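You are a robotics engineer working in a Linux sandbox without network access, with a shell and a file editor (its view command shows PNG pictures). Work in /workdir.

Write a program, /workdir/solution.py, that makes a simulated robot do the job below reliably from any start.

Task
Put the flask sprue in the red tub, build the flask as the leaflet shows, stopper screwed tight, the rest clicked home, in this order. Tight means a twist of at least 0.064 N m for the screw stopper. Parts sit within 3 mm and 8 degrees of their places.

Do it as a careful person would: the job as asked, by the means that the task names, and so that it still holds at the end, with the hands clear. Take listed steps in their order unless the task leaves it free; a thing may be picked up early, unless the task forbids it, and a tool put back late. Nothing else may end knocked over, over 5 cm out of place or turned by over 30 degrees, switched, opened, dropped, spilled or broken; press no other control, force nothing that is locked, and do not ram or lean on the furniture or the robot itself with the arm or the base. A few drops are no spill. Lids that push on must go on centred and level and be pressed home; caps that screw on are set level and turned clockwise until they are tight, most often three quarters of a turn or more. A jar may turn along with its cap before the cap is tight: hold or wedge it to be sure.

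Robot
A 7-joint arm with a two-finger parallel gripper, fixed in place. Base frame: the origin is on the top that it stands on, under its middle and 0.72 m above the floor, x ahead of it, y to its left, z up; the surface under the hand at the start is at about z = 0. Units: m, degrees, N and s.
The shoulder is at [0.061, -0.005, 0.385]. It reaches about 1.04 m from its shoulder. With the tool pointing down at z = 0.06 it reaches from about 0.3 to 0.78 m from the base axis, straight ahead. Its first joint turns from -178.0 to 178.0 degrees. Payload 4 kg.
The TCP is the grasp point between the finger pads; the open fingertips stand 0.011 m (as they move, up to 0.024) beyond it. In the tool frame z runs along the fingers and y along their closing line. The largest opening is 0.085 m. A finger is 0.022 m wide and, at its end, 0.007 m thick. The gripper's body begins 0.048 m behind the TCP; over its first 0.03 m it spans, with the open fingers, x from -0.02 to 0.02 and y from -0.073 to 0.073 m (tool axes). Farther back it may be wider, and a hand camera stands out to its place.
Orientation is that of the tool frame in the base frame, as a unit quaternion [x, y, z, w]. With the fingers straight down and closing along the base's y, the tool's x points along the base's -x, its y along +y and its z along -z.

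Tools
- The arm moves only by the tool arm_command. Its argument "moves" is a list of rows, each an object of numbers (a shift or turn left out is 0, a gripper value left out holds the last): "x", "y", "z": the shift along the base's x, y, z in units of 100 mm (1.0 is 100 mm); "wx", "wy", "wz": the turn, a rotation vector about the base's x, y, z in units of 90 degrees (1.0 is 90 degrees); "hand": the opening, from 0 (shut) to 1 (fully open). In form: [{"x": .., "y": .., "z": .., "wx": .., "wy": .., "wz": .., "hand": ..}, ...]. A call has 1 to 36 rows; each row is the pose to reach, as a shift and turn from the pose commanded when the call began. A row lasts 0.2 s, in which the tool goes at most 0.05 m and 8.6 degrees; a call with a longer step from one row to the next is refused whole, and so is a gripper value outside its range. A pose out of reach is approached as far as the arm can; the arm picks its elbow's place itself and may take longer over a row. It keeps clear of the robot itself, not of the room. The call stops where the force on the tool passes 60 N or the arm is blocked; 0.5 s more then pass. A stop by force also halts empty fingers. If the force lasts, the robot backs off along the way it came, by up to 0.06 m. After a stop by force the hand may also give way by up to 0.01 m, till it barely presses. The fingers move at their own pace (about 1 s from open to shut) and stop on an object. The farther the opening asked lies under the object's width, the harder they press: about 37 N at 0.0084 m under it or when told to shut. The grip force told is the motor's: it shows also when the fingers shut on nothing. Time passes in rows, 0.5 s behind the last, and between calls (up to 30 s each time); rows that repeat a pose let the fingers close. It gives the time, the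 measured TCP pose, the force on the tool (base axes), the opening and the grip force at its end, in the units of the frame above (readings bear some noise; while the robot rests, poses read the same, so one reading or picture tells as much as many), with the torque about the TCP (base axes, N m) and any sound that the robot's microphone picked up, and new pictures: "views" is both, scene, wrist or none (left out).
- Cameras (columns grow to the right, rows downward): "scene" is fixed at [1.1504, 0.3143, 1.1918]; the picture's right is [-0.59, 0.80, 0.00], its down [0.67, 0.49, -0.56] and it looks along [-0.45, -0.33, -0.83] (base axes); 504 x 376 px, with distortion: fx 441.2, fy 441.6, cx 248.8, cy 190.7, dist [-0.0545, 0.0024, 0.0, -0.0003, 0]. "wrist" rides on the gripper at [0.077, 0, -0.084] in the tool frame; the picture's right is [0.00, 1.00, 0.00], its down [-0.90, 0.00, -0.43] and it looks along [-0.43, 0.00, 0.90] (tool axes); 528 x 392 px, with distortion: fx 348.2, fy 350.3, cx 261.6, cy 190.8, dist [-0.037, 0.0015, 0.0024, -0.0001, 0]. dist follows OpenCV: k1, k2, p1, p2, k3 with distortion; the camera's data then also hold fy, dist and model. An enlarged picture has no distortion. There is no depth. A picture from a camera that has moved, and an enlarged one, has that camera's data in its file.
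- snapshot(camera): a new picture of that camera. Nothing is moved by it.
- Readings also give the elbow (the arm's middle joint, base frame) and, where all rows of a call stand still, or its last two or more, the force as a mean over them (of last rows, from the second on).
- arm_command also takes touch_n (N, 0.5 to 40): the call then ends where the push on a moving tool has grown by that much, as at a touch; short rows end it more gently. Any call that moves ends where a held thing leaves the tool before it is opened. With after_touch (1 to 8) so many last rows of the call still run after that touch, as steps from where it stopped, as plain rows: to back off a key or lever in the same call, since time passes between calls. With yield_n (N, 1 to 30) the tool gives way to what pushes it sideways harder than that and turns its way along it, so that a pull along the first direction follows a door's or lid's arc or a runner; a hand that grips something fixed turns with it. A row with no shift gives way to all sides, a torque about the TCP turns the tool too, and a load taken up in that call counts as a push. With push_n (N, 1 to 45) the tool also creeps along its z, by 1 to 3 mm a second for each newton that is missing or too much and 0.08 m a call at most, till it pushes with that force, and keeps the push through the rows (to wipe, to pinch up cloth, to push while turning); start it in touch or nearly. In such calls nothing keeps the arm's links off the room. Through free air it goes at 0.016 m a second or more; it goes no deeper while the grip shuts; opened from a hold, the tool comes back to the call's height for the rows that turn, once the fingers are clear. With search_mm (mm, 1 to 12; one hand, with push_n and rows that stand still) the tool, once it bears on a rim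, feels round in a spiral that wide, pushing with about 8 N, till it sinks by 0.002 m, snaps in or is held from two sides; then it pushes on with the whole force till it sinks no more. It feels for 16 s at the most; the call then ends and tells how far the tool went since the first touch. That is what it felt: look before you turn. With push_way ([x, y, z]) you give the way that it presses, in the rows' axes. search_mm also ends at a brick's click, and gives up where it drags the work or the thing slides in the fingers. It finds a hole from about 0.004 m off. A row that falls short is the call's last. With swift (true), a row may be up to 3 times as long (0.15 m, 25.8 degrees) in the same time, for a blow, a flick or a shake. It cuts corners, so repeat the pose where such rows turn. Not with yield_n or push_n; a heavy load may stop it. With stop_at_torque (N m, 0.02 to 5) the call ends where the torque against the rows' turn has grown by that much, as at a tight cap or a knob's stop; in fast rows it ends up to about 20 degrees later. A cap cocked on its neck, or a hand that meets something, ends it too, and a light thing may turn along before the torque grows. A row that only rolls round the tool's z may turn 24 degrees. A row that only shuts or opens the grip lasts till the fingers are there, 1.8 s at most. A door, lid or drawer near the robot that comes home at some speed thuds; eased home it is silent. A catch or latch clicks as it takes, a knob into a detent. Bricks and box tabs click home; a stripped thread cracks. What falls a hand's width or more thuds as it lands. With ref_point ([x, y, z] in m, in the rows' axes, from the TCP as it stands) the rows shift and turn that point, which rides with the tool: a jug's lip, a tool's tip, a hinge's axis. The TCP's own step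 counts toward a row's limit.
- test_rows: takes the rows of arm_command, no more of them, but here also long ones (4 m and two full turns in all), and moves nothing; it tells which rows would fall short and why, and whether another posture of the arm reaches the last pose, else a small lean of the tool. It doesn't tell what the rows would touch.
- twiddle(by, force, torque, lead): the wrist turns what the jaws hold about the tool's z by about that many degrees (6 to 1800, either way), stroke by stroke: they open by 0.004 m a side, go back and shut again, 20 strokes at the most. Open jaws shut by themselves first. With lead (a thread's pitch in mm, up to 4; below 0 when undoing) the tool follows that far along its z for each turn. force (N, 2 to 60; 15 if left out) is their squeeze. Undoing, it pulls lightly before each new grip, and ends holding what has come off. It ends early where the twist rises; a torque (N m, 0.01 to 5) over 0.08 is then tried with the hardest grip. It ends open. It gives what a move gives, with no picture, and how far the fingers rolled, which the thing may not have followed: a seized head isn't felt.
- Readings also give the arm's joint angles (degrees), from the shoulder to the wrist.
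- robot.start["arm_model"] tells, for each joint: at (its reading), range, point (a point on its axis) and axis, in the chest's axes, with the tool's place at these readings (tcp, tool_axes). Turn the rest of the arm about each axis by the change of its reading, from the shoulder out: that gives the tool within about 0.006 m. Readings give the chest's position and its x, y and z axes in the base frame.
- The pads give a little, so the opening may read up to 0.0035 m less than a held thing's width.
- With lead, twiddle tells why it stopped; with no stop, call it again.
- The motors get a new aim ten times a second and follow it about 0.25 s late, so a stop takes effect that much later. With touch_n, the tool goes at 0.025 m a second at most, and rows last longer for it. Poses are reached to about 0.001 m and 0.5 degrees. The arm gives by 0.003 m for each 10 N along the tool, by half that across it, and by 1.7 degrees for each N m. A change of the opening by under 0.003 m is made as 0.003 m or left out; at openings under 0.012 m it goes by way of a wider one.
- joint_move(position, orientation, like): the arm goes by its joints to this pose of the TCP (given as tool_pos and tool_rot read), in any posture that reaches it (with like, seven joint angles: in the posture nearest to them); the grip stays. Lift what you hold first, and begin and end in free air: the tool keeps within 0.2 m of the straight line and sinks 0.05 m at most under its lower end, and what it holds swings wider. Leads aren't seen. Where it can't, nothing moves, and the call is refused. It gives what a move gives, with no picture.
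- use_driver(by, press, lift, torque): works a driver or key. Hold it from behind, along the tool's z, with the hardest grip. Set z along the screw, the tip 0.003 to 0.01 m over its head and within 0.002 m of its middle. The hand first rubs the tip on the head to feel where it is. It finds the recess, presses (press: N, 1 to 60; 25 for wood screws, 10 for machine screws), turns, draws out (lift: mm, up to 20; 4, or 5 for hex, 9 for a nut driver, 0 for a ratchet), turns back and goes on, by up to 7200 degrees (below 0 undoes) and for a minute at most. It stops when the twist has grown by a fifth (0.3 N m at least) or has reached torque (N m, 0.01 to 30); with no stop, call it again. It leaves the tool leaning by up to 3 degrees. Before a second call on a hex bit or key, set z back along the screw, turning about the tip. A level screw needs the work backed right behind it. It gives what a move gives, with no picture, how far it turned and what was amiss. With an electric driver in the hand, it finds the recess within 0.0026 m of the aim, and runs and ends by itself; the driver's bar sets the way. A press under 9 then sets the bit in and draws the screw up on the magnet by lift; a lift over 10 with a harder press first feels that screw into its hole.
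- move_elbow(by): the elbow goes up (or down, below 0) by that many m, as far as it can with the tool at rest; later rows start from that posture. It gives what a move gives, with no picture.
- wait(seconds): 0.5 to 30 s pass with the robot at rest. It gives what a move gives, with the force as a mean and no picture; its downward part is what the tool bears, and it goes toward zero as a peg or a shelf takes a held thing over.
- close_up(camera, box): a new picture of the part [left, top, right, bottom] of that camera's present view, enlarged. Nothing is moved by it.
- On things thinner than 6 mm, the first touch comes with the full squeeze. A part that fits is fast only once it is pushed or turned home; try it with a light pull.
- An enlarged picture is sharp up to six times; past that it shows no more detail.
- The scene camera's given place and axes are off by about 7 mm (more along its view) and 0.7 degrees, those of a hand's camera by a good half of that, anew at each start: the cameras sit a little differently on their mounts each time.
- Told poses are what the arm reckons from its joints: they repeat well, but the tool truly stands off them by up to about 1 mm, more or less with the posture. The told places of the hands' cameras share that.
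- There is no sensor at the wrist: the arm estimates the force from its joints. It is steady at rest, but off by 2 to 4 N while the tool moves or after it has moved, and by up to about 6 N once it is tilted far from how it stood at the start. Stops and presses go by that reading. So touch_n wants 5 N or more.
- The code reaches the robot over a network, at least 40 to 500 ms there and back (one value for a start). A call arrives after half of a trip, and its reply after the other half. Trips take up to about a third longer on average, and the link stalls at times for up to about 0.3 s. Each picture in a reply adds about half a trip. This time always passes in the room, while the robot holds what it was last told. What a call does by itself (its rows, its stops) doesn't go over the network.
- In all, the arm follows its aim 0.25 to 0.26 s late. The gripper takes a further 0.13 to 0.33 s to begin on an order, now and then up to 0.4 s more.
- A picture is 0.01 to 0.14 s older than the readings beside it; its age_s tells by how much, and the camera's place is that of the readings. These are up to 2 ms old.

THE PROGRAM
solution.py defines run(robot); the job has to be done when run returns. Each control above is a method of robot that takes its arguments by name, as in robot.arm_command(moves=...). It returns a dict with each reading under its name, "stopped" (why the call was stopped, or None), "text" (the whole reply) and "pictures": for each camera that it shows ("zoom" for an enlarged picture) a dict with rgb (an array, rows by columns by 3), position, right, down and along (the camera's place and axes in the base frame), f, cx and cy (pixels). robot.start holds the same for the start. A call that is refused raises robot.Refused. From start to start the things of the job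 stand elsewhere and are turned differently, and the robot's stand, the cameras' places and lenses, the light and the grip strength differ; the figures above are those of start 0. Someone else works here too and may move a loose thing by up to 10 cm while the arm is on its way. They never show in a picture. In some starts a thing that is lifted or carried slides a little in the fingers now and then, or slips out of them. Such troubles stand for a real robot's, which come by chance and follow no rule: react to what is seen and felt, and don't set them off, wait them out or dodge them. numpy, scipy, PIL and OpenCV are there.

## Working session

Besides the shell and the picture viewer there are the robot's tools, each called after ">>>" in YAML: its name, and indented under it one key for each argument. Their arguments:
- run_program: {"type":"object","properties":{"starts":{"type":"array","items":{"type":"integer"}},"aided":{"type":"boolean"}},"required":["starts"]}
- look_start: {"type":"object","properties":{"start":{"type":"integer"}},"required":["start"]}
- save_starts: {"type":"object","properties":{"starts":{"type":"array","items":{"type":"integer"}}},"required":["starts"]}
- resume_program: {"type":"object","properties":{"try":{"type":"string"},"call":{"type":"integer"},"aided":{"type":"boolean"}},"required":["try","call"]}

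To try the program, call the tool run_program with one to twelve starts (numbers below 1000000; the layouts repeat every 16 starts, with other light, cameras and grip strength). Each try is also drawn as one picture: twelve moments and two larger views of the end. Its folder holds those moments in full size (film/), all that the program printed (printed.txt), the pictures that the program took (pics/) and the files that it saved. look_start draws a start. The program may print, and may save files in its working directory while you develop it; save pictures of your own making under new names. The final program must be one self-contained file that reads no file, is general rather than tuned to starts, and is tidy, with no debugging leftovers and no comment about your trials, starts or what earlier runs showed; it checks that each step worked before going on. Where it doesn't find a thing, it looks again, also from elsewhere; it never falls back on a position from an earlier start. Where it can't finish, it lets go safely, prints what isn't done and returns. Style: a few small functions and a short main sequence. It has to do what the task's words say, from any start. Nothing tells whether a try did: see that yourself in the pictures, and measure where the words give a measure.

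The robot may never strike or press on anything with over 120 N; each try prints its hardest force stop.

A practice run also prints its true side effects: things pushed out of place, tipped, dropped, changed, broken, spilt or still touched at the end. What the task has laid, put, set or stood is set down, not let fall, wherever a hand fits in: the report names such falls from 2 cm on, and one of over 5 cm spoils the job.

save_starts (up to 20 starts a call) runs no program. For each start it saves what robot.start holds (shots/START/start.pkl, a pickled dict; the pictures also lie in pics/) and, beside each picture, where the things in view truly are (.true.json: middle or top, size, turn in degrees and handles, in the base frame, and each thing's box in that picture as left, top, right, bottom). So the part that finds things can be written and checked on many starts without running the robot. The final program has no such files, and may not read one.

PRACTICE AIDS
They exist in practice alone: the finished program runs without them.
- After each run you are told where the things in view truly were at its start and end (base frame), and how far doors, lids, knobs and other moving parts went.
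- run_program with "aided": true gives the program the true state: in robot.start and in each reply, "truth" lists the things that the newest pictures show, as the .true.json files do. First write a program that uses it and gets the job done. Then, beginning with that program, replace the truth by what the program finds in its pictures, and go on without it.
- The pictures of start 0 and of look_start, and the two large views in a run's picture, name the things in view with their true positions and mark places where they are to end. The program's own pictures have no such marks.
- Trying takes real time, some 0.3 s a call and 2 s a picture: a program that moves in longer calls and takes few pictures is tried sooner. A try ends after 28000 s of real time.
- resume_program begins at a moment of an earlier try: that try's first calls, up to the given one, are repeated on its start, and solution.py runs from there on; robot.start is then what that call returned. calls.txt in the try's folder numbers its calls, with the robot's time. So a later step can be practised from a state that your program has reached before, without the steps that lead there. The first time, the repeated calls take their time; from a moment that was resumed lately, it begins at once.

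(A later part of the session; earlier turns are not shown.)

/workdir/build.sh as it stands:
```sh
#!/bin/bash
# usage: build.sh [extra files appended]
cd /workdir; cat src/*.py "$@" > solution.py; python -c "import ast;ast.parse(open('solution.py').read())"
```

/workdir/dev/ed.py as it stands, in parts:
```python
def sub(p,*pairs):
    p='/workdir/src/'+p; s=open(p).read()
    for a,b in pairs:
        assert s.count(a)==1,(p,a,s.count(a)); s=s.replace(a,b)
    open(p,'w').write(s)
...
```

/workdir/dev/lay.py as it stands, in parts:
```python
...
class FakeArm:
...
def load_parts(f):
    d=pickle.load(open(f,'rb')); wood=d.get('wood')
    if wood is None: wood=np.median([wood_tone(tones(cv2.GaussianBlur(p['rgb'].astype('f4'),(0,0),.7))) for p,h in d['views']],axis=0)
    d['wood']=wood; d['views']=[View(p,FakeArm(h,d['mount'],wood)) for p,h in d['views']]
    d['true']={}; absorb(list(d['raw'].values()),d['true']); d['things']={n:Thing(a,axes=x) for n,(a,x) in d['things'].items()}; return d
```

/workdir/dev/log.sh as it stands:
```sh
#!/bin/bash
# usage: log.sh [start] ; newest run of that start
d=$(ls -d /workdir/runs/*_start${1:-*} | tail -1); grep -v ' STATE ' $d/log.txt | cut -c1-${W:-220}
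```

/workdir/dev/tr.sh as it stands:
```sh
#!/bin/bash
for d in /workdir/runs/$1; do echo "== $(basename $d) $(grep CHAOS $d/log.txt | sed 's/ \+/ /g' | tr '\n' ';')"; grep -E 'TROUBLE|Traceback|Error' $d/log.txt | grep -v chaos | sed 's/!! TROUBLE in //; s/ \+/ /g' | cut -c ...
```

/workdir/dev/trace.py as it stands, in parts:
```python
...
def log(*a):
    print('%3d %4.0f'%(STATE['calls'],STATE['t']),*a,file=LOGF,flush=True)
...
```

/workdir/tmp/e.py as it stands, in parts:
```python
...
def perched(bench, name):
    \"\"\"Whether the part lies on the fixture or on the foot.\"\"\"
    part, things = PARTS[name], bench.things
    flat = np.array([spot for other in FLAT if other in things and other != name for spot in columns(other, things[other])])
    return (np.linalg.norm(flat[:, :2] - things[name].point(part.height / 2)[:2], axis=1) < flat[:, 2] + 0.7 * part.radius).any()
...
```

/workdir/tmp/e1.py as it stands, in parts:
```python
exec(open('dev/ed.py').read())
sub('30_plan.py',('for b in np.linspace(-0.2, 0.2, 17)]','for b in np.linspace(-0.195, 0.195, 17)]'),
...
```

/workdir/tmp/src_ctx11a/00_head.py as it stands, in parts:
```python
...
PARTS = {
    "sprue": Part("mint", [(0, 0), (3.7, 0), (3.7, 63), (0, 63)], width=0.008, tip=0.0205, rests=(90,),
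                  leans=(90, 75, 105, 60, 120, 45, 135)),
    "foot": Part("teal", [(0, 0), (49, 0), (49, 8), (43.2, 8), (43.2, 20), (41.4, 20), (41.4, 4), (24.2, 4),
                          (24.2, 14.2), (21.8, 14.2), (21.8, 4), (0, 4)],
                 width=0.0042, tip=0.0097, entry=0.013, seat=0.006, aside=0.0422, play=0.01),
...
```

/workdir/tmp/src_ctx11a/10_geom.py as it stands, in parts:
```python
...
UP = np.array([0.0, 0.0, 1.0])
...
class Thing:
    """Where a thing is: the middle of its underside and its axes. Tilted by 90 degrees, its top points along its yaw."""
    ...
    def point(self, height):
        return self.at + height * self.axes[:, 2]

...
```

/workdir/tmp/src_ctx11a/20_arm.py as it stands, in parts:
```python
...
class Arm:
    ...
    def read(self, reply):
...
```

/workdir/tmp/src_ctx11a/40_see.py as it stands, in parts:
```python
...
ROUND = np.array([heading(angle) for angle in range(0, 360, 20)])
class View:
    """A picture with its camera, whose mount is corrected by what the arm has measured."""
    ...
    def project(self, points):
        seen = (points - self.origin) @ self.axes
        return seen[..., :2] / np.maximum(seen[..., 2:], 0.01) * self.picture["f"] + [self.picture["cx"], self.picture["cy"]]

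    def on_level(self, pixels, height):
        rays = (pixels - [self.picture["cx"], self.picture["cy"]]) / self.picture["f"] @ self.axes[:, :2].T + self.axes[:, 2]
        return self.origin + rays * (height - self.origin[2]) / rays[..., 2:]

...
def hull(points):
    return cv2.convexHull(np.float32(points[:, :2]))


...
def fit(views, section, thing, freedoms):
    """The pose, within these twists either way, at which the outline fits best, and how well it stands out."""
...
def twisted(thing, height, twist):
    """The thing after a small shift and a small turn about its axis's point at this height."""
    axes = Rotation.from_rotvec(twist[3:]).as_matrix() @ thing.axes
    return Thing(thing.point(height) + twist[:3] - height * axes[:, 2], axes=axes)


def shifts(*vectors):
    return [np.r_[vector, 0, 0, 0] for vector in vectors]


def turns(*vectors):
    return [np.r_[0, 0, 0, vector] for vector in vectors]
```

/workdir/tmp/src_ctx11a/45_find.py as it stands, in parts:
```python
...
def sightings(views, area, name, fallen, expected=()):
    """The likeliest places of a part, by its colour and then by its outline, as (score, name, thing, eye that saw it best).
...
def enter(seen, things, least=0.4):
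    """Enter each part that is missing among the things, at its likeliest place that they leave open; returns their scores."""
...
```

```bash
cd /workdir && sed -i "s#'src/#'#" tmp/e.py && python tmp/e.py && ./build.sh && cat > tmp/pc.py <<'E'
exec(open('/workdir/dev/lay.py').read())
exec(open('/workdir/src/50_handle.py').read())
import re
class B: pass
for d0 in sorted(glob.glob('/workdir/runs/067_*')):
    L=open(d0+'/log.txt').read().split('\n')
    cases=[]
    for i,l in enumerate(L):
        if 'measure_perch' in l and '->' in l:
            k=int(re.search(r'fit#(\d+)',L[i-1])[1]); n=int(re.search(r'found#(\d+)',L[i-7])[1]); cases.append((n,k,l))
        if 'views; cushion MISSING' in l and ' 1 views' in l and 'found' in L[i-1] and ' 1 views' in L[i-1] and 'MISSING' not in L[i-1]: cases.append((int(re.search(r'found#(\d+)',l)[1]),None,l))
    for n,k,l in cases[:6]:
        ds=[load_parts(f'{d0}/parts{m}.pkl') for m in (n-1,n)]; name=ds[0]['names'][0]; part=PARTS[name]
        b=B(); b.things=things=dict(ds[0]['things']); out=[]
        for d,least in zip(ds,(.4,.65)):
            view=d['views'][0]; spot=things[name].point(part.height/2); others={o:things[o] for o in things if o!=name}
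            levels=(0,.012,.025) if perched(b,name) else (0,)
            ex=[twisted(things[name],0.0,*shifts(level*(view.origin-spot)/view.origin[2])) for level in levels]
            sc=enter(sightings([view],hull(spot+.07*ROUND),name,True,ex),others,least)
            if not sc: out.append('MISSING'); break
            things[name]=others[name]; out.append('%s %s s%.2f'%((things[name].at*1e3).round(0),'U' if things[name].upright else 'L' if things[name].lying else 'F',sc[name]))
        if k and sc:
            f=pickle.load(open(d0+'/fit%03d.pkl'%k,'rb')); views=[View(p,FakeArm(h,m,ds[0]['wood'])) for p,h,m in f['views']]; thing=things[name]
            for by in (.012,.004,.002):
                thing=fit(views,part.section,thing,shifts(*(by*np.eye(3))))[0]
                thing,sh=fit(views,part.section,thing,shifts(by/2*UP)+turns([25*by,0,0],[0,25*by,0]))
            out.append('=> %s t%.0f sh%.2f'%((thing.at*1e3).round(0),np.degrees(np.arccos(thing.axes[2,2])),sh))
        t=ds[1]['raw'][name]
        print(d0[-8:],n,name,*out,'| true',t['centre'],t['tilt'])
E
python tmp/pc.py
```

```text
_start13 10 foot [ 597. -232.   24.] U s0.88 [ 597. -234.   24.] U s0.99 => [ 596. -228.    7.] t9 sh0.26 | true [0.596, -0.23, 0.017] 9
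_start13 15 foot [ 622. -148.   24.] U s0.93 [ 616. -145.   35.] U s0.97 => [ 616. -146.   12.] t7 sh0.27 | true [0.615, -0.146, 0.022] 8
_start13 20 cushion [ 608. -151.    0.] U s0.92 [ 613. -150.   24.] U s1.65 => [ 612. -150.   19.] t0 sh0.41 | true [0.612, -0.15, 0.03] 0
7_start3 6 foot [565. 244.  24.] U s0.76 [565. 244.  24.] U s1.05 => [561. 244.  11.] t14 sh0.26 | true [0.563, 0.244, 0.021] 14
7_start3 9 foot [510. 337.  24.] U s0.87 [510. 336.  24.] U s1.00 => [505. 335.   6.] t9 sh0.22 | true [0.504, 0.338, 0.019] 11
7_start3 12 cushion [501. 232.  44.] L s0.73 [470. 218.  20.] L s0.66 | true [0.484, 0.221, 0.036] 0
7_start3 15 cushion [485. 221.  44.] L s0.75 [480. 231.  44.] L s0.68 | true [0.484, 0.221, 0.036] 0
7_start3 36 cushion [483. 219.   0.] U s0.68 [484. 220.  24.] U s1.31 | true [0.484, 0.221, 0.036] 0
7_start6 8 foot [ 662. -182.    0.] U s0.85 [ 662. -181.    0.] U s0.87 => [ 661. -181.   10.] t12 sh0.28 | true [0.663, -0.182, 0.02] 12
7_start6 13 foot [557. -60.  12.] U s0.99 [558. -60.  12.] U s0.99 => [556. -59.   7.] t5 sh0.24 | true [0.555, -0.057, 0.017] 9
7_start6 18 cushion [ 592. -138.    0.] U s0.91 [ 606. -141.   24.] U s0.80 => [ 590. -133.   19.] t28 sh0.27 | true [0.593, -0.136, 0.029] 146
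7_start6 23 cushion [ 610. -139.   21.] L s1.30 [ 612. -139.   32.] L s1.62 => [ 612. -139.   30.] t90 sh0.37 | true [0.602, -0.139, 0.03] 90
7_start6 26 cushion [ 590. -137.   20.] L s1.34 [ 593. -138.   32.] L s1.58 => [ 592. -138.   30.] t90 sh0.37 | true [0.602, -0.139, 0.03] 90
7_start6 31 cushion [ 589. -138.   20.] L s1.31 [ 592. -138.   32.] L s1.66 => [ 592. -138.   30.] t90 sh0.37 | true [0.602, -0.139, 0.03] 90
```

```bash
cd /workdir && cat > tmp/e.py <<'E'
exec(open('dev/ed.py').read())
sub('50_handle.py',("""        levels = (0.0, 0.012, 0.025) if perched(bench, name) else (0.0,)
        expected = [twisted(things[name], 0.0, *shifts(level * (view.origin - spot) / view.origin[2])) for level in levels]
        seen = sightings([view], hull(spot + 0.07 * ROUND), name, name in bench.may_lie, expected)
""","""        raised = [Thing(view.on_level(view.project(spot), level + part.height / 2) - part.height / 2 * UP)
                  for level in (0.012, 0.025) if perched(bench, name)]
        seen = sightings([view], hull(spot + 0.07 * ROUND), name, name in bench.may_lie, [things[name], *raised])
"""))
E
python tmp/e.py && ./build.sh && python - <<'E'
s=open('/workdir/tmp/pc.py').read()
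a=s.index("            levels=");b=s.index("            sc=enter")
s=s[:a]+"            ex=[things[name]]+[Thing(view.on_level(view.project(spot), level + part.height / 2) - part.height / 2 * UP) for level in (0.012, 0.025) if perched(b, name)]\n"+s[b:]
open('/workdir/tmp/pc.py','w').write(s)
E
python tmp/pc.py
```

```text
_start13 10 foot [ 597. -232.   25.] U s0.89 [ 597. -234.   25.] U s0.97 => [ 596. -228.    7.] t9 sh0.26 | true [0.596, -0.23, 0.017] 9
_start13 15 foot [ 622. -148.   25.] U s0.95 [ 615. -145.   25.] U s0.93 => [ 616. -146.   12.] t7 sh0.27 | true [0.615, -0.146, 0.022] 8
_start13 20 cushion [ 614. -150.   25.] U s0.93 [ 614. -150.   25.] U s1.63 => [ 612. -150.   19.] t0 sh0.41 | true [0.612, -0.15, 0.03] 0
7_start3 6 foot [565. 244.  25.] U s0.75 [565. 245.  25.] U s1.05 => [561. 244.  11.] t14 sh0.26 | true [0.563, 0.244, 0.021] 14
7_start3 9 foot [511. 337.  25.] U s0.86 [511. 336.  25.] U s0.99 => [505. 335.   6.] t9 sh0.22 | true [0.504, 0.338, 0.019] 11
7_start3 12 cushion [485. 221.  25.] U s1.15 [484. 221.  25.] U s1.56 | true [0.484, 0.221, 0.036] 0
7_start3 15 cushion [485. 221.  25.] U s1.16 [485. 220.  25.] U s1.67 | true [0.484, 0.221, 0.036] 0
7_start3 36 cushion [485. 221.  25.] U s1.18 [484. 220.  25.] U s1.55 | true [0.484, 0.221, 0.036] 0
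7_start6 8 foot [ 662. -182.    0.] U s0.85 [ 662. -181.    0.] U s0.87 => [ 661. -181.   10.] t12 sh0.28 | true [0.663, -0.182, 0.02] 12
7_start6 13 foot [557. -60.  12.] U s0.99 [558. -60.  12.] U s0.99 => [556. -59.   7.] t9 sh0.27 | true [0.555, -0.057, 0.017] 9
7_start6 18 cushion [ 592. -138.    0.] U s0.91 [ 606. -141.   25.] U s0.81 => [ 591. -135.   18.] t21 sh0.16 | true [0.593, -0.136, 0.029] 146
7_start6 23 cushion [ 610. -139.   21.] L s1.30 [ 607. -140.   25.] U s1.07 => [ 602. -137.   17.] t12 sh0.12 | true [0.602, -0.139, 0.03] 90
7_start6 26 cushion [ 590. -137.   20.] L s1.34 [ 607. -140.   25.] U s1.08 => [ 603. -138.   17.] t9 sh0.13 | true [0.602, -0.139, 0.03] 90
7_start6 31 cushion [ 589. -138.   20.] L s1.31 [ 607. -140.   25.] U s1.08 => [ 602. -137.   16.] t11 sh0.14 | true [0.602, -0.139, 0.03] 90
```

```bash
cd /workdir && cat > tmp/e.py <<'E'
exec(open('dev/ed.py').read())
sub('50_handle.py',("""        raised = [Thing(view.on_level(view.project(spot), level + part.height / 2) - part.height / 2 * UP)
                  for level in (0.012, 0.025) if perched(bench, name)]
""","""        raised = [twisted(thing, 0.0, *shifts(level * (view.origin - spot) / view.origin[2])) for level in (0.012, 0.025)
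                  for thing in (things[name], Thing(spot * [1, 1, 0])) if perched(bench, name)]
"""))
E
python tmp/e.py && ./build.sh && python - <<'E'
s=open('/workdir/tmp/pc.py').read()
a=s.index("            ex=");b=s.index("            sc=enter")
s=s[:a]+"            ex=[things[name]]+[twisted(thing, 0.0, *shifts(level * (view.origin - spot) / view.origin[2])) for level in (0.012, 0.025) for thing in (things[name], Thing(spot * [1, 1, 0])) if perched(b, name)]\n"+s[b:]
open('/workdir/tmp/pc.py','w').write(s)
E
python tmp/pc.py
```

```text
_start13 10 foot [ 597. -232.   24.] U s0.88 [ 597. -234.   24.] U s0.99 => [ 596. -228.    7.] t9 sh0.26 | true [0.596, -0.23, 0.017] 9
_start13 15 foot [ 622. -148.   24.] U s0.93 [ 616. -145.   35.] U s0.97 => [ 616. -146.   12.] t7 sh0.27 | true [0.615, -0.146, 0.022] 8
_start13 20 cushion [ 614. -150.   23.] U s0.96 [ 613. -150.   23.] U s1.68 => [ 612. -150.   19.] t0 sh0.41 | true [0.612, -0.15, 0.03] 0
7_start3 6 foot [565. 244.  24.] U s0.76 [565. 244.  24.] U s1.05 => [561. 244.  11.] t14 sh0.26 | true [0.563, 0.244, 0.021] 14
7_start3 9 foot [510. 337.  24.] U s0.87 [510. 336.  24.] U s1.00 => [505. 335.   6.] t9 sh0.22 | true [0.504, 0.338, 0.019] 11
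7_start3 12 cushion [484. 221.  23.] U s1.34 [486. 221.  34.] U s1.54 | true [0.484, 0.221, 0.036] 0
7_start3 15 cushion [485. 221.  23.] U s1.30 [486. 221.  34.] U s1.55 | true [0.484, 0.221, 0.036] 0
7_start3 36 cushion [484. 220.  23.] U s1.11 [486. 221.  34.] U s1.54 | true [0.484, 0.221, 0.036] 0
7_start6 8 foot [ 662. -182.    0.] U s0.85 [ 662. -181.    0.] U s0.87 => [ 661. -181.   10.] t12 sh0.28 | true [0.663, -0.182, 0.02] 12
7_start6 13 foot [557. -60.  12.] U s0.99 [558. -60.  12.] U s0.99 => [556. -59.   7.] t5 sh0.24 | true [0.555, -0.057, 0.017] 9
7_start6 18 cushion [ 592. -138.    0.] U s0.91 [ 606. -140.   24.] U s0.82 => [ 589. -133.   21.] t33 sh0.39 | true [0.593, -0.136, 0.029] 146
7_start6 23 cushion [ 610. -139.   21.] L s1.30 [ 612. -139.   32.] L s1.62 => [ 612. -139.   30.] t90 sh0.37 | true [0.602, -0.139, 0.03] 90
7_start6 26 cushion [ 590. -137.   20.] L s1.34 [ 593. -138.   32.] L s1.58 => [ 592. -138.   30.] t90 sh0.37 | true [0.602, -0.139, 0.03] 90
7_start6 31 cushion [ 589. -138.   20.] L s1.31 [ 592. -138.   32.] L s1.66 => [ 592. -138.   30.] t90 sh0.37 | true [0.602, -0.139, 0.03] 90
```

```bash
cd /workdir && cp -r src tmp/src_068 && ./build.sh dev/trace.py
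```

```text
(no output)
```

>>> run_program:
  starts: [112,113,114,115,116,117,118,119,120,121,122,123]
  aided: true

```text
start 112: the program ran to its end; ended at 2202 s after 1071 calls; force stops 0; side effects: none; picture: runs/068_start112/film.png
truly, at the start (base frame, m): flask sprue middle [0.507, -0.244, 0.048], turned 65.0 degrees; flask foot middle [0.717, 0.037, 0.01], turned -177.0 degrees; liner cushion middle [0.833, -0.027, 0.01], turned -122.0 degrees; steel liner middle [0.784, -0.129, 0.085], turned -139.0 degrees; rubber collar middle [0.932, -0.174, 0.005], turned -71.0 degrees; tea strainer middle [0.947, -0.012, 0.019], turned 34.0 degrees; stopper spring middle [0.376, 0.076, 0.01], turned 92.0 degrees; inner cup middle [0.527, -0.236, 0.015], turned 42.0 degrees; small flask shell middle [0.406, -0.18, 0.04], turned 65.0 degrees; neck gasket middle [0.431, 0.073, 0.004], turned -121.0 degrees; screw stopper middle [0.622, -0.044, 0.013], turned -175.0 degrees; pouring button middle [0.506, -0.024, 0.008], turned 57.0 degrees; flask cup middle [0.389, -0.042, 0.026], turned -74.0 degrees
truly, at the end (base frame, m): flask sprue middle [0.206, -0.214, 0.036], turned -64.0 degrees; flask foot middle [0.599, -0.14, 0.016], turned 169.0 degrees; stopper spring middle [0.603, -0.14, 0.224], turned 66.0 degrees; inner cup middle [0.527, -0.236, 0.015], turned 42.0 degrees; small flask shell middle [0.582, -0.14, 0.112], turned 180.0 degrees; neck gasket middle [0.599, -0.14, 0.203], turned -152.0 degrees; screw stopper middle [0.599, -0.14, 0.213], turned 65.0 degrees; pouring button middle [0.506, -0.024, 0.008], turned 57.0 degrees; flask cup middle [0.389, -0.042, 0.026], turned -74.0 degrees; leaflet middle [0.634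, -0.417, 0.133], turned 178.0 degrees
Not finished: the hand cannot get at the spring. Not built in: spring, button, inner cup, cup.

start 113: the program ran to its end; ended at 1680 s after 951 calls; force stops 0; side effects: none; picture: runs/068_start113/film.png
truly, at the start (base frame, m): flask sprue middle [0.347, -0.108, 0.048], turned -145.0 degrees; red tub top [0.229, -0.268, 0.004], turned -154.0 degrees; flask foot middle [0.903, -0.003, 0.01], turned -88.0 degrees; liner cushion middle [0.761, -0.002, 0.01], turned -1.0 degrees; steel liner middle [0.74, -0.213, 0.085], turned -107.0 degrees; rubber collar middle [0.893, -0.218, 0.005], turned -14.0 degrees; tea strainer middle [0.564, 0.059, 0.019], turned -19.0 degrees; stopper spring middle [0.62, -0.008, 0.01], turned -136.0 degrees; inner cup middle [0.62, -0.245, 0.015], turned 115.0 degrees; small flask shell middle [0.403, -0.213, 0.04], turned -145.0 degrees; neck gasket middle [0.551, -0.034, 0.004], turned -22.0 degrees; screw stopper middle [0.496, 0.063, 0.013], turned 20.0 degrees; pouring button middle [0.42, -0.006, 0.008], turned -74.0 degrees; flask cup middle [0.342, 0.0, 0.026], turned -84.0 degrees
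truly, at the end (base frame, m): flask sprue middle [0.227, -0.267, 0.036], turned -91.0 degrees; red tub top [0.229, -0.268, 0.004], turned -154.0 degrees; flask foot middle [0.601, -0.14, 0.016], turned -52.0 degrees; small flask shell middle [0.583, -0.14, 0.112], turned 180.0 degrees; flask cup middle [0.601, -0.14, 0.219], turned -98.0 degrees; leaflet middle [0.537, -0.4, 0.133], turned 177.0 degrees

start 114: the program ran to its end; ended at 1048 s after 636 calls; force stops 0; side effects: none; picture: runs/068_start114/film.png
truly, at the start (base frame, m): flask sprue middle [0.402, 0.233, 0.048], turned 86.0 degrees; red tub top [0.086, 0.329, 0.004], turned -155.0 degrees; flask foot middle [0.696, 0.41, 0.01], turned -130.0 degrees; liner cushion middle [0.855, 0.263, 0.01], turned 67.0 degrees; steel liner middle [0.685, 0.201, 0.085], turned 163.0 degrees; rubber collar middle [0.85, 0.395, 0.005], turned -7.0 degrees; tea strainer middle [0.545, 0.429, 0.019], turned 93.0 degrees; stopper spring middle [0.414, 0.192, 0.01], turned 80.0 degrees; inner cup middle [0.466, 0.382, 0.015], turned -161.0 degrees; small flask shell middle [0.285, 0.256, 0.04], turned 86.0 degrees; neck gasket middle [0.208, 0.433, 0.004], turned -173.0 degrees; screw stopper middle [0.231, 0.36, 0.013], turned -25.0 degrees; pouring button middle [0.479, 0.474, 0.008], turned 164.0 degrees; flask cup middle [0.37, 0.36, 0.026], turned -97.0 degrees; red tub middle [0.086, 0.329, 0.023], turned -155.0 degrees
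truly, at the end (base frame, m): flask sprue middle [0.085, 0.325, 0.036], turned 89.0 degrees; red tub top [0.086, 0.329, 0.004], turned -155.0 degrees; flask foot middle [0.5, 0.259, 0.016], turned -114.0 degrees; steel liner middle [0.5, 0.258, 0.107], turned 177.0 degrees; rubber collar middle [0.501, 0.258, 0.183], turned 22.0 degrees; tea strainer middle [0.5, 0.257, 0.18], turned 76.0 degrees; stopper spring middle [0.414, 0.192, 0.01], turned 80.0 degrees; inner cup middle [0.466, 0.382, 0.015], turned -161.0 degrees; small flask shell middle [0.324, 0.201, 0.04], turned 37.0 degrees; neck gasket middle [0.208, 0.433, 0.004], turned -173.0 degrees; screw stopper middle [0.231, 0.36, 0.013], turned -25.0 degrees; pouring button middle [0.479, 0.474, 0.008], turned 164.0 degrees; flask cup middle [0.37, 0.36, 0.026], turned -97.0 degrees
Not finished: the hand cannot get at the shell. Not built in: shell, gasket, stopper, spring, button, inner cup, cup.

start 115: the program ran to its end; ended at 1321 s after 672 calls; force stops 0; side effects: none; picture: runs/068_start115/film.png
truly, at the start (base frame, m): flask sprue middle [0.315, 0.23, 0.216], turned 165.0 degrees; red tub top [0.122, 0.333, 0.004], turned -172.0 degrees; flask foot middle [0.889, 0.233, 0.01], turned -28.0 degrees; liner cushion middle [0.612, 0.166, 0.01], turned -38.0 degrees; steel liner middle [0.665, 0.277, 0.085], turned 26.0 degrees; rubber collar middle [0.761, 0.139, 0.005], turned 116.0 degrees; tea strainer middle [0.752, 0.385, 0.019], turned -53.0 degrees; stopper spring middle [0.208, 0.386, 0.01], turned 33.0 degrees; inner cup middle [0.425, 0.472, 0.015], turned 139.0 degrees; small flask shell middle [0.298, 0.234, 0.098], turned 165.0 degrees; neck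 gasket middle [0.2, 0.507, 0.004], turned 56.0 degrees; screw stopper middle [0.091, 0.483, 0.013], turned 146.0 degrees; pouring button middle [0.41, 0.163, 0.008], turned -16.0 degrees; flask cup middle [0.269, 0.387, 0.026], turned 94.0 degrees; red tub middle [0.122, 0.333, 0.023], turned -172.0 degrees
truly, at the end (base frame, m): flask sprue middle [0.122, 0.333, 0.036], turned -103.0 degrees; red tub top [0.122, 0.333, 0.004], turned -172.0 degrees; flask foot middle [0.501, 0.261, 0.016], turned -29.0 degrees; small flask shell middle [0.483, 0.261, 0.112], turned 179.0 degrees; flask cup middle [0.501, 0.261, 0.219], turned 63.0 degrees; leaflet middle [0.453, 0.011, 0.133], turned -178.0 degrees

start 116: the program ran to its end; ended at 1552 s after 821 calls; force stops 0; side effects: none; picture: runs/068_start116/film.png
truly, at the start (base frame, m): flask sprue middle [0.587, -0.184, 0.048], turned 83.0 degrees; red tub top [0.212, -0.25, 0.004], turned 163.0 degrees; flask foot middle [0.733, 0.021, 0.01], turned -83.0 degrees; liner cushion middle [0.574, 0.036, 0.01], turned 175.0 degrees; steel liner middle [0.834, -0.166, 0.085], turned -107.0 degrees; rubber collar middle [0.938, 0.003, 0.005], turned -118.0 degrees; tea strainer middle [0.721, -0.154, 0.019], turned -46.0 degrees; stopper spring middle [0.323, -0.16, 0.01], turned 94.0 degrees; inner cup middle [0.337, -0.089, 0.015], turned 167.0 degrees; small flask shell middle [0.472, -0.154, 0.04], turned 83.0 degrees; neck gasket middle [0.351, -0.002, 0.004], turned 174.0 degrees; screw stopper middle [0.449, -0.005, 0.013], turned 155.0 degrees; pouring button middle [0.267, -0.127, 0.008], turned 62.0 degrees; flask cup middle [0.162, -0.096, 0.026], turned -33.0 degrees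; leaflet middle [0.533, -0.407, 0.133], turned -180.0 degrees; red tub middle [0.212, -0.25, 0.023], turned 163.0 degrees
truly, at the end (base frame, m): flask sprue middle [0.212, -0.248, 0.036], turned -63.0 degrees; red tub top [0.212, -0.25, 0.004], turned 163.0 degrees; flask foot middle [0.601, -0.14, 0.016], turned -99.0 degrees; stopper spring middle [0.597, -0.139, 0.224], turned 164.0 degrees; inner cup middle [0.337, -0.089, 0.015], turned 167.0 degrees; small flask shell middle [0.583, -0.14, 0.112], turned 179.0 degrees; neck gasket middle [0.601, -0.14, 0.203], turned 129.0 degrees; screw stopper middle [0.601, -0.14, 0.213], turned 140.0 degrees; pouring button middle [0.267, -0.127, 0.008], turned 62.0 degrees; flask cup middle [0.162, -0.096, 0.026], turned -33.0 degrees
Not finished: the hand cannot get at the spring. Not built in: spring, button, inner cup, cup.

start 117: the program ran to its end; ended at 1266 s after 722 calls; force stops 0; side effects: none; picture: runs/068_start117/film.png
truly, at the start (base frame, m): flask sprue middle [0.438, -0.198, 0.048], turned -20.0 degrees; red tub top [0.717, -0.096, 0.004], turned -178.0 degrees; flask foot middle [0.196, -0.291, 0.01], turned 131.0 degrees; liner cushion middle [0.086, -0.156, 0.01], turned -134.0 degrees; steel liner middle [0.202, -0.044, 0.085], turned -32.0 degrees; rubber collar middle [0.014, -0.242, 0.005], turned -103.0 degrees; tea strainer middle [0.055, -0.327, 0.019], turned -20.0 degrees; stopper spring middle [0.379, -0.321, 0.01], turned 143.0 degrees; inner cup middle [0.534, -0.252, 0.015], turned -26.0 degrees; small flask shell middle [0.494, -0.093, 0.04], turned -20.0 degrees; neck gasket middle [0.312, -0.291, 0.004], turned 29.0 degrees; screw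 stopper middle [0.745, -0.271, 0.013], turned 119.0 degrees; pouring button middle [0.592, -0.053, 0.008], turned 19.0 degrees; flask cup middle [0.629, -0.298, 0.026], turned 113.0 degrees; red tub middle [0.717, -0.096, 0.023], turned -178.0 degrees
truly, at the end (base frame, m): flask sprue middle [0.716, -0.092, 0.036], turned -119.0 degrees; red tub top [0.718, -0.096, 0.004], turned -178.0 degrees; flask foot middle [0.35, -0.109, 0.016], turned 159.0 degrees; small flask shell middle [0.368, -0.109, 0.112], turned 0.0 degrees; flask cup middle [0.35, -0.109, 0.22], turned 128.0 degrees; leaflet middle [0.389, 0.15, 0.133], turned 3.0 degrees

start 118: the program ran to its end; ended at 1626 s after 774 calls; force stops 0; side effects: none; picture: runs/068_start118/film.png
truly, at the start (base frame, m): flask sprue middle [0.415, -0.195, 0.216], turned 153.0 degrees; red tub top [0.221, -0.203, 0.004], turned -159.0 degrees; flask foot middle [0.795, 0.014, 0.01], turned -160.0 degrees; liner cushion middle [0.743, -0.242, 0.01], turned -44.0 degrees; steel liner middle [0.754, -0.136, 0.085], turned 143.0 degrees; rubber collar middle [0.982, -0.031, 0.005], turned -163.0 degrees; tea strainer middle [0.998, -0.171, 0.019], turned -11.0 degrees; stopper spring middle [0.555, -0.231, 0.01], turned -26.0 degrees; inner cup middle [0.44, 0.005, 0.015], turned 80.0 degrees; small flask shell middle [0.4, -0.187, 0.098], turned 153.0 degrees; neck gasket middle [0.556, 0.017, 0.004], turned -48.0 degrees; screw stopper middle [0.304, -0.042, 0.013], turned 43.0 degrees; pouring button middle [0.496, -0.056, 0.008], turned 176.0 degrees; flask cup middle [0.207, -0.056, 0.026], turned -8.0 degrees
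truly, at the end (base frame, m): flask sprue middle [0.219, -0.202, 0.036], turned 123.0 degrees; red tub top [0.221, -0.203, 0.004], turned -159.0 degrees; flask foot middle [0.601, -0.14, 0.016], turned -68.0 degrees; small flask shell middle [0.583, -0.14, 0.112], turned 179.0 degrees; flask cup middle [0.601, -0.14, 0.219], turned -114.0 degrees; leaflet middle [0.65, -0.406, 0.133], turned -175.0 degrees

start 119: the program ran to its end; ended at 1451 s after 735 calls; force stops 0; side effects: none; picture: runs/068_start119/film.png
truly, at the start (base frame, m): flask sprue middle [0.364, -0.095, 0.048], turned -152.0 degrees; red tub top [0.211, -0.209, 0.004], turned -175.0 degrees; flask foot middle [0.777, 0.014, 0.01], turned -40.0 degrees; liner cushion middle [0.566, 0.047, 0.01], turned 14.0 degrees; steel liner middle [0.82, -0.117, 0.085], turned -8.0 degrees; rubber collar middle [0.988, -0.089, 0.005], turned -29.0 degrees; tea strainer middle [0.895, 0.029, 0.019], turned -36.0 degrees; stopper spring middle [0.572, -0.01, 0.01], turned 64.0 degrees; inner cup middle [0.464, 0.074, 0.015], turned 106.0 degrees; small flask shell middle [0.406, -0.207, 0.04], turned -152.0 degrees; neck gasket middle [0.719, -0.221, 0.004], turned 163.0 degrees; screw stopper middle [0.492, -0.031, 0.013], turned 161.0 degrees; pouring button middle [0.426, -0.015, 0.008], turned 140.0 degrees; flask cup middle [0.237, -0.039, 0.026], turned -95.0 degrees
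truly, at the end (base frame, m): flask sprue middle [0.209, -0.208, 0.036], turned -62.0 degrees; red tub top [0.211, -0.209, 0.004], turned -175.0 degrees; flask foot middle [0.6, -0.141, 0.016], turned 37.0 degrees; small flask shell middle [0.583, -0.141, 0.112], turned 179.0 degrees; flask cup middle [0.6, -0.141, 0.219], turned -81.0 degrees; leaflet middle [0.636, -0.403, 0.133], turned -179.0 degrees

start 120: the program ran to its end; ended at 1476 s after 812 calls; force stops 0; side effects: none; picture: runs/068_start120/film.png
truly, at the start (base frame, m): flask sprue middle [0.372, -0.015, 0.048], turned 173.0 degrees; red tub top [0.21, -0.207, 0.004], turned 170.0 degrees; flask foot middle [0.675, 0.005, 0.01], turned -110.0 degrees; liner cushion middle [0.919, 0.032, 0.01], turned 76.0 degrees; steel liner middle [0.824, -0.24, 0.085], turned 97.0 degrees; rubber collar middle [0.716, -0.149, 0.005], turned 172.0 degrees; tea strainer middle [0.871, -0.069, 0.019], turned -48.0 degrees; stopper spring middle [0.524, -0.246, 0.01], turned 150.0 degrees; inner cup middle [0.465, 0.045, 0.015], turned -166.0 degrees; small flask shell middle [0.342, -0.131, 0.04], turned 173.0 degrees; neck gasket middle [0.325, 0.021, 0.004], turned 134.0 degrees; screw stopper middle [0.492, -0.143, 0.013], turned 103.0 degrees; pouring button middle [0.576, 0.012, 0.008], turned -115.0 degrees; flask cup middle [0.213, 0.018, 0.026], turned -19.0 degrees; leaflet middle [0.469, -0.402, 0.133], turned 175.0 degrees; red tub middle [0.21, -0.207, 0.023], turned 170.0 degrees
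truly, at the end (base frame, m): flask sprue middle [0.21, -0.206, 0.036], turned -31.0 degrees; red tub top [0.21, -0.207, 0.004], turned 170.0 degrees; flask foot middle [0.601, -0.14, 0.016], turned -125.0 degrees; small flask shell middle [0.583, -0.14, 0.112], turned -180.0 degrees; flask cup middle [0.601, -0.14, 0.219], turned -40.0 degrees; leaflet middle [0.469, -0.402, 0.133], turned 175.0 degrees

start 121: the program ran to its end; ended at 1382 s after 753 calls; force stops 0; side effects: none; picture: runs/068_start121/film.png
truly, at the start (base frame, m): flask sprue middle [0.267, -0.417, 0.048], turned 77.0 degrees; red tub top [0.014, -0.283, 0.004], turned -149.0 degrees; flask foot middle [0.559, -0.534, 0.01], turned 159.0 degrees; liner cushion middle [0.631, -0.686, 0.01], turned -135.0 degrees; steel liner middle [0.371, -0.676, 0.085], turned -137.0 degrees; rubber collar middle [0.454, -0.738, 0.005], turned -61.0 degrees; tea strainer middle [0.411, -0.439, 0.019], turned 94.0 degrees; stopper spring middle [0.353, -0.401, 0.01], turned 93.0 degrees; inner cup middle [0.418, -0.576, 0.015], turned 86.0 degrees; small flask shell middle [0.155, -0.374, 0.04], turned 77.0 degrees; neck gasket middle [0.263, -0.396, 0.004], turned -37.0 degrees; screw stopper middle [0.242, -0.613, 0.013], turned 10.0 degrees; pouring button middle [0.349, -0.271, 0.008], turned 108.0 degrees; flask cup middle [0.236, -0.232, 0.026], turned -67.0 degrees
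truly, at the end (base frame, m): flask sprue middle [0.014, -0.283, 0.036], turned 74.0 degrees; red tub top [0.014, -0.283, 0.004], turned -149.0 degrees; flask foot middle [0.326, -0.523, 0.016], turned 142.0 degrees; small flask shell middle [0.314, -0.511, 0.112], turned 135.0 degrees; flask cup middle [0.326, -0.523, 0.219], turned -67.0 degrees; leaflet middle [0.109, -0.694, 0.133], turned 136.0 degrees

start 122: the program ran to its end; ended at 1736 s after 794 calls; force stops 0; side effects: none; picture: runs/068_start122/film.png
truly, at the start (base frame, m): flask sprue middle [0.407, -0.303, 0.048], turned 4.0 degrees; red tub top [0.193, -0.206, 0.004], turned 178.0 degrees; flask foot middle [0.727, -0.02, 0.01], turned -180.0 degrees; liner cushion middle [0.915, 0.039, 0.01], turned 62.0 degrees; steel liner middle [0.88, -0.06, 0.085], turned 128.0 degrees; rubber collar middle [0.858, -0.185, 0.005], turned -46.0 degrees; tea strainer middle [0.739, -0.234, 0.019], turned 109.0 degrees; stopper spring middle [0.551, 0.065, 0.01], turned 125.0 degrees; inner cup middle [0.35, -0.026, 0.015], turned -180.0 degrees; small flask shell middle [0.414, -0.183, 0.04], turned 4.0 degrees; neck gasket middle [0.509, -0.224, 0.004], turned 7.0 degrees; screw stopper middle [0.538, -0.021, 0.013], turned 114.0 degrees; pouring button middle [0.32, 0.063, 0.008], turned 114.0 degrees; flask cup middle [0.227, -0.024, 0.026], turned -44.0 degrees; leaflet middle [0.673, -0.38, 0.133], turned 179.0 degrees
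truly, at the end (base frame, m): flask sprue middle [0.192, -0.207, 0.036], turned -61.0 degrees; red tub top [0.193, -0.206, 0.004], turned 178.0 degrees; flask foot middle [0.601, -0.14, 0.016], turned -178.0 degrees; small flask shell middle [0.583, -0.14, 0.112], turned 179.0 degrees; flask cup middle [0.601, -0.14, 0.219], turned -29.0 degrees; leaflet middle [0.673, -0.38, 0.133], turned 179.0 degrees

start 123: the program ran to its end; ended at 2025 s after 1010 calls; force stops 0; side effects: none; picture: runs/068_start123/film.png
truly, at the start (base frame, m): flask sprue middle [0.159, -0.425, 0.216], turned 114.0 degrees; flask foot middle [0.546, -0.505, 0.01], turned -62.0 degrees; liner cushion middle [0.277, -0.454, 0.01], turned -21.0 degrees; steel liner middle [0.679, -0.594, 0.085], turned -150.0 degrees; rubber collar middle [0.446, -0.637, 0.005], turned -5.0 degrees; tea strainer middle [0.553, -0.703, 0.019], turned -128.0 degrees; stopper spring middle [0.412, -0.398, 0.01], turned -150.0 degrees; inner cup middle [0.414, -0.482, 0.015], turned -59.0 degrees; small flask shell middle [0.151, -0.409, 0.098], turned 114.0 degrees; neck gasket middle [0.347, -0.375, 0.004], turned 51.0 degrees; screw stopper middle [0.234, -0.596, 0.013], turned -97.0 degrees; pouring button middle [0.37, -0.316, 0.008], turned -95.0 degrees; flask cup middle [0.274, -0.259, 0.026], turned -85.0 degrees; leaflet middle [0.056, -0.629, 0.133], turned 137.0 degrees; red tub middle [0.054, -0.229, 0.023], turned 149.0 degrees
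truly, at the end (base frame, m): flask sprue middle [0.055, -0.227, 0.036], turned 84.0 degrees; flask foot middle [0.326, -0.524, 0.016], turned -79.0 degrees; small flask shell middle [0.314, -0.511, 0.112], turned 134.0 degrees; flask cup middle [0.326, -0.524, 0.219], turned -100.0 degrees; leaflet middle [0.056, -0.629, 0.133], turned 137.0 degrees
```

```bash
cd /workdir; for s in 112 116; do echo == $s; W=190 dev/log.sh $s | awk '/add_part spring/{f=1} f' | head -42; done
```

```text
== 112
806 1690 add_part spring
806 1690 pick_up spring 15 0
811 1702       fit#63 spring moved (-0.6 -0.7 0.0) sharp 0.44
811 1702    locate spring (375.6 75.2 0.0)y0 -> (375.0 74.5 0.0)y0 |   TRUE(376.0 76.0 0.0) y92.0 t0
815 1707       fit#64 spring moved (0.1 0.2 0.0) sharp 0.36
815 1707    locate spring (375.0 74.5 0.0)y0 -> (375.1 74.7 0.0)y0 |   TRUE(376.0 76.0 0.0) y92.0 t0
823 1721       fit#65 spring moved (-1.2 0.3 0.6) sharp 0.10
823 1721       fit#66 spring moved (6.8 -1.9 4.2) sharp 0.16
823 1721    measure_hold -> None |  (607.2 -143.7 239.6)y-30 w12.5 sq19 TRUE(601.0 -141.0 235.0) y61.0 t0
826 1726       arm  (594.2 -140.3 252.8) F [-0.6, 1.6, 0.6] w12.5 touch
827 1744    ~SLIDE spring arm_command by(tool) (-1.3 0.1 -2.7) by(base) (-1.3 0.2 2.7) tilt 0 16 z229 w12.5 sq19
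827 1744       arm {'push_n': 8, 'search_mm': 4} (598.3 -140.8 249.8) F [-1.7, 1.8, 7.1] w12.5 the tool went since the first touch: [0.0041, -0.0001, -0.0028]
830 1748       arm  (593.5 -139.6 250.8) F [1.0, 1.6, 0.9] w12.5 touch
831 1766       arm {'push_n': 8, 'search_mm': 4} (594.1 -137.7 250.2) F [1.8, 0.2, 8.5] w12.5 the tool went since the first touch: [0.0005, 0.0021, -0.0004]
834 1770       arm  (593.9 -139.2 250.6) F [0.5, 2.4, 1.6] w12.5 touch
834 1770    set_on spring (599.9 -142.0 216.5)y-30 -> None |  (600.6 -140.8 221.2)y-29 w12.5 sq18 TRUE(594.0 -138.0 219.0) y62.0 t17
835 1772    ~SLIDE spring arm_command by(tool) (11.0 -1.8 4.9) by(base) (11.1 -0.9 -5.0) tilt 16 38 z224 w26.7 sq0
836 1773    let_go -> None | (600.6 -140.8 221.2)y-29  TRUE(603.0 -140.0 214.0) y66.0 t38
844 1794       fit#67 spring moved (-1.7 1.3 -6.2) sharp 0.09
844 1794 !! TROUBLE in measure_part : the spring is not on the flask w84.7 sq0
844 1794 recover
846 1797 survey
894 1871    found#16 10 views; spring(1054.1 -433.0 6.6)y60t90.0s0.87
899 1892    found#17 1 views; spring(1066.1 -465.5 6.6)y-123t90.0s0.85
900 1892    found#18 1 views; spring(1068.9 -468.7 6.6)y-129t90.0s0.83
900 1892    look_for spring -> None | (1068.9 -468.7 6.6)y-129t90.0  TRUE(603.0 -140.0 214.0) y66.0 t38
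900 1892 add_part spring
900 1892 stage spring
900 1892 !! TROUBLE in stage : the hand cannot get at the spring w84.7 sq0
900 1892 recover
902 1899 survey
947 1967    found#19 10 views; spring(1056.5 -409.1 6.6)y-85t90.0s0.94
952 1986    found#20 1 views; spring(1065.4 -464.3 6.6)y-122t90.0s0.82
953 1986    found#21 1 views; spring(1056.3 -483.9 6.6)y50t90.0s0.84
953 1986    look_for spring -> None | (1056.3 -483.9 6.6)y50t90.0  TRUE(603.0 -140.0 214.0) y66.0 t38
953 1986 add_part spring
953 1986 stage spring
953 1986 !! TROUBLE in stage : the hand cannot get at the spring w84.7 sq0
953 1986 recover
955 1993 survey
1006 2072    found#22 10 views; spring(1053.5 -432.7 6.6)y60t90.0s0.88
1011 2091    found#23 1 views; spring(1063.0 -462.4 6.6)y-120t90.0s0.85
== 116
552 1105 add_part spring
552 1105 pick_up spring 285 0
557 1114       fit#57 spring moved (-1.0 0.3 0.0) sharp 0.44
557 1114    locate spring (323.1 -160.8 0.0)y0 -> (322.1 -160.6 0.0)y0 |   TRUE(323.0 -160.0 0.0) y94.0 t0
561 1118       fit#58 spring moved (0.0 -0.3 0.0) sharp 0.38
561 1118    locate spring (322.1 -160.6 0.0)y0 -> (322.1 -160.9 0.0)y0 |   TRUE(323.0 -160.0 0.0) y94.0 t0
569 1131       fit#59 spring moved (1.3 -0.3 -0.4) sharp 0.06
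569 1131       fit#60 spring moved (-4.5 1.1 -3.5) sharp 0.16
569 1131    measure_hold -> None |  (595.8 -139.7 232.4)y60 w12.8 sq17 TRUE(599.0 -140.0 236.0) y153.0 t0
572 1135       arm  (605.1 -141.5 252.7) F [-3.4, -2.0, 1.9] w12.8 touch
572 1135    set_on spring (600.3 -140.4 216.5)y60 -> None |  (600.6 -140.5 215.4)y60 w12.8 sq17 TRUE(605.0 -141.0 220.0) y153.0 t0
573 1137    ~SLIDE spring arm_command by(tool) (-8.2 -1.5 4.7) by(base) (-7.6 3.4 -4.7) tilt 0 38 z224 w27.3 sq0
574 1138    let_go -> None | (600.6 -140.5 215.4)y60  TRUE(597.0 -139.0 214.0) y164.0 t38
582 1158       fit#61 spring moved (-0.5 1.6 -1.1) sharp 0.08
582 1158 !! TROUBLE in measure_part : the spring is not on the flask w85.3 sq0
582 1158 recover
584 1161 survey
634 1231    found#8 10 views; spring(986.4 126.3 6.6)y-71t90.0s0.72
639 1251    found#9 1 views; spring(1026.0 115.9 0.0)y61s0.77
640 1251    found#10 1 views; spring(1042.6 109.7 6.6)y89t90.0s0.86
640 1251    look_for spring -> None | (1042.6 109.7 6.6)y89t90.0  TRUE(597.0 -139.0 214.0) y164.0 t38
640 1251 add_part spring
640 1251 stage spring
640 1251 !! TROUBLE in stage : the hand cannot get at the spring w85.3 sq0
640 1251 recover
642 1256 survey
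692 1326    found#11 10 views; spring(989.1 127.2 6.6)y-86t90.0s0.68
697 1347    found#12 1 views; spring(1027.5 115.6 0.0)y61s0.77
698 1347    found#13 1 views; spring(1043.3 109.4 6.6)y91t90.0s0.77
698 1347    look_for spring -> None | (1043.3 109.4 6.6)y91t90.0  TRUE(597.0 -139.0 214.0) y164.0 t38
698 1347 add_part spring
698 1347 stage spring
698 1347 !! TROUBLE in stage : the hand cannot get at the spring w85.3 sq0
698 1347 recover
700 1353 survey
750 1422    found#14 10 views; spring(615.8 172.2 6.6)y-84t90.0s0.53
755 1441    found#15 1 views; spring(649.3 262.0 6.6)y-162t90.0s0.58
755 1441 !! TROUBLE in look_for : the spring is not where it was w85.3 sq0
755 1441    next: spring(983.4 112.0 0.0)y61s0.43
759 1448    found#16 1 views; spring(1060.9 92.4 6.6)y113t90.0s0.73
760 1448    found#17 1 views; spring(1047.2 115.9 6.6)y179t90.0s0.76
760 1448    look_for spring -> None | (1047.2 115.9 6.6)y179t90.0  TRUE(597.0 -139.0 214.0) y164.0 t38
```

```bash
cd /workdir && W=190 dev/log.sh 114 | grep -v 'fit#' | awk '/add_part strainer/{f=1} f' | head -60; dev/tr.sh '068*'
```

```text
389  661 add_part strainer
389  661 pick_up strainer 45 0
393  670    locate strainer (545.5 427.9 0.0)y0 -> (545.8 428.1 0.0)y0 |   TRUE(545.0 429.0 0.5) y93.0 t0
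397  674    locate strainer (545.8 428.1 0.0)y0 -> (546.1 428.5 0.0)y0 |   TRUE(545.0 429.0 0.5) y93.0 t0
404  683    measure_hold -> None |  (501.4 257.6 199.3)y-15 w36.8 sq17 TRUE(501.0 257.0 199.5) y78.0 t0
407  688    set_on strainer (500.7 256.9 166.0)y-15 -> None |  (501.1 257.1 166.3)y-15 w36.8 sq18 TRUE(501.0 257.0 166.5) y78.0 t0
408  690    ~SLIDE strainer arm_command by(tool) (-0.0 -1.3 5.3) by(base) (-0.7 1.1 -5.3) tilt 0 0 z180 w52.0 sq0
409  692    let_go -> None | (501.1 257.1 166.3)y-15  TRUE(500.0 258.0 161.5) y76.0 t0
416  703    press strainer -> None |   TRUE(500.0 257.0 161.5) y76.0 t0
424  723    measure_part strainer -> -0.0004667 | (500.0 256.6 161.0)y-15  TRUE(500.0 257.0 161.5) y76.0 t0
424  723 add_part shell
432  741    find_handle [, ] (253.8 256.3 0.0)y-17 -> [-18.33, 0.7589] |   TRUE(254.2 256.8 0.5) y-16.0 t0
432  741    measure_shell 0.195 -> None | (253.8 256.3 0.0)y-18  TRUE(254.2 256.8 0.5) y-16.0 t0
432  741 pick_up shell 270 0
436  757    locate shell (253.8 256.3 0.0)y-18 -> (254.1 255.1 0.0)y-18 |   TRUE(254.2 256.8 0.5) y-16.0 t0
440  762    locate shell (254.1 255.1 0.0)y-18 -> (254.1 254.7 0.0)y-18 |   TRUE(254.2 256.8 0.5) y-16.0 t0
444  767    ~SLIDE shell arm_command by(tool) (-34.1 31.3 129.3) by(base) (-18.1 42.6 -129.3) tilt 0 18 z111 w42.3 sq0
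444  767       arm  (254.5 255.0 350.8) F [-1.0, 0.9, -0.4] w42.3 stopped in row 4: the held thing left the tool; the commanded pose is now the measured one
444  767 !! TROUBLE in set_on : the arm was stopped on its way: stopped in row 4: the held thing left the tool; the commanded pose is now the measured one w42.3 sq0
444  767 recover
446  770 survey
491  828    found#15 10 views; shell(253.0 268.2 48.0)y-53t90.0s1.30
491  828 add_part shell
491  828 stage shell
491  828 !! TROUBLE in stage : the hand cannot get at the shell w85.1 sq0
491  828 recover
493  843 survey
538  896    found#16 10 views; shell(253.2 268.4 48.0)y-53t90.0s1.30
538  896 add_part shell
538  896 stage shell
538  896 !! TROUBLE in stage : the hand cannot get at the shell w85.1 sq0
538  896 recover
540  911 survey
585  961    found#17 10 views; shell(253.2 268.3 48.0)y-53t90.0s1.30
585  961 add_part shell
585  961 stage shell
585  961 !! TROUBLE in stage : the hand cannot get at the shell w85.1 sq0
585  961 recover
587  977 survey
632 1029    found#18 10 views; shell(253.2 268.0 48.0)y-53t90.0s1.30
632 1029 add_part shell
632 1029 stage shell
632 1029 !! TROUBLE in stage : the hand cannot get at the shell w85.1 sq0
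632 1029 recover
635 1048 END
== 068_start112 
844 1794 measure_part : the spring is not on the flask w84.7 sq0
900 1892 stage : the hand cannot get at the spring w84.7 sq0
== 068_start113 
== 068_start114 
152 273 set_on : the arm was stopped on its way: the held thing left the tool; the commanded pose is now the m
491 828 stage : the hand cannot get at the shell w85.1 sq0
== 068_start115 
== 068_start116 
582 1158 measure_part : the spring is not on the flask w85.3 sq0
640 1251 stage : the hand cannot get at the spring w85.3 sq0
755 1441 look_for : the spring is not where it was w85.3 sq0
== 068_start117 
== 068_start118 
== 068_start119 
== 068_start120 
== 068_start121 
== 068_start122 
== 068_start123 
292 584 look_for : the liner is not where it was w85.2 sq0
```

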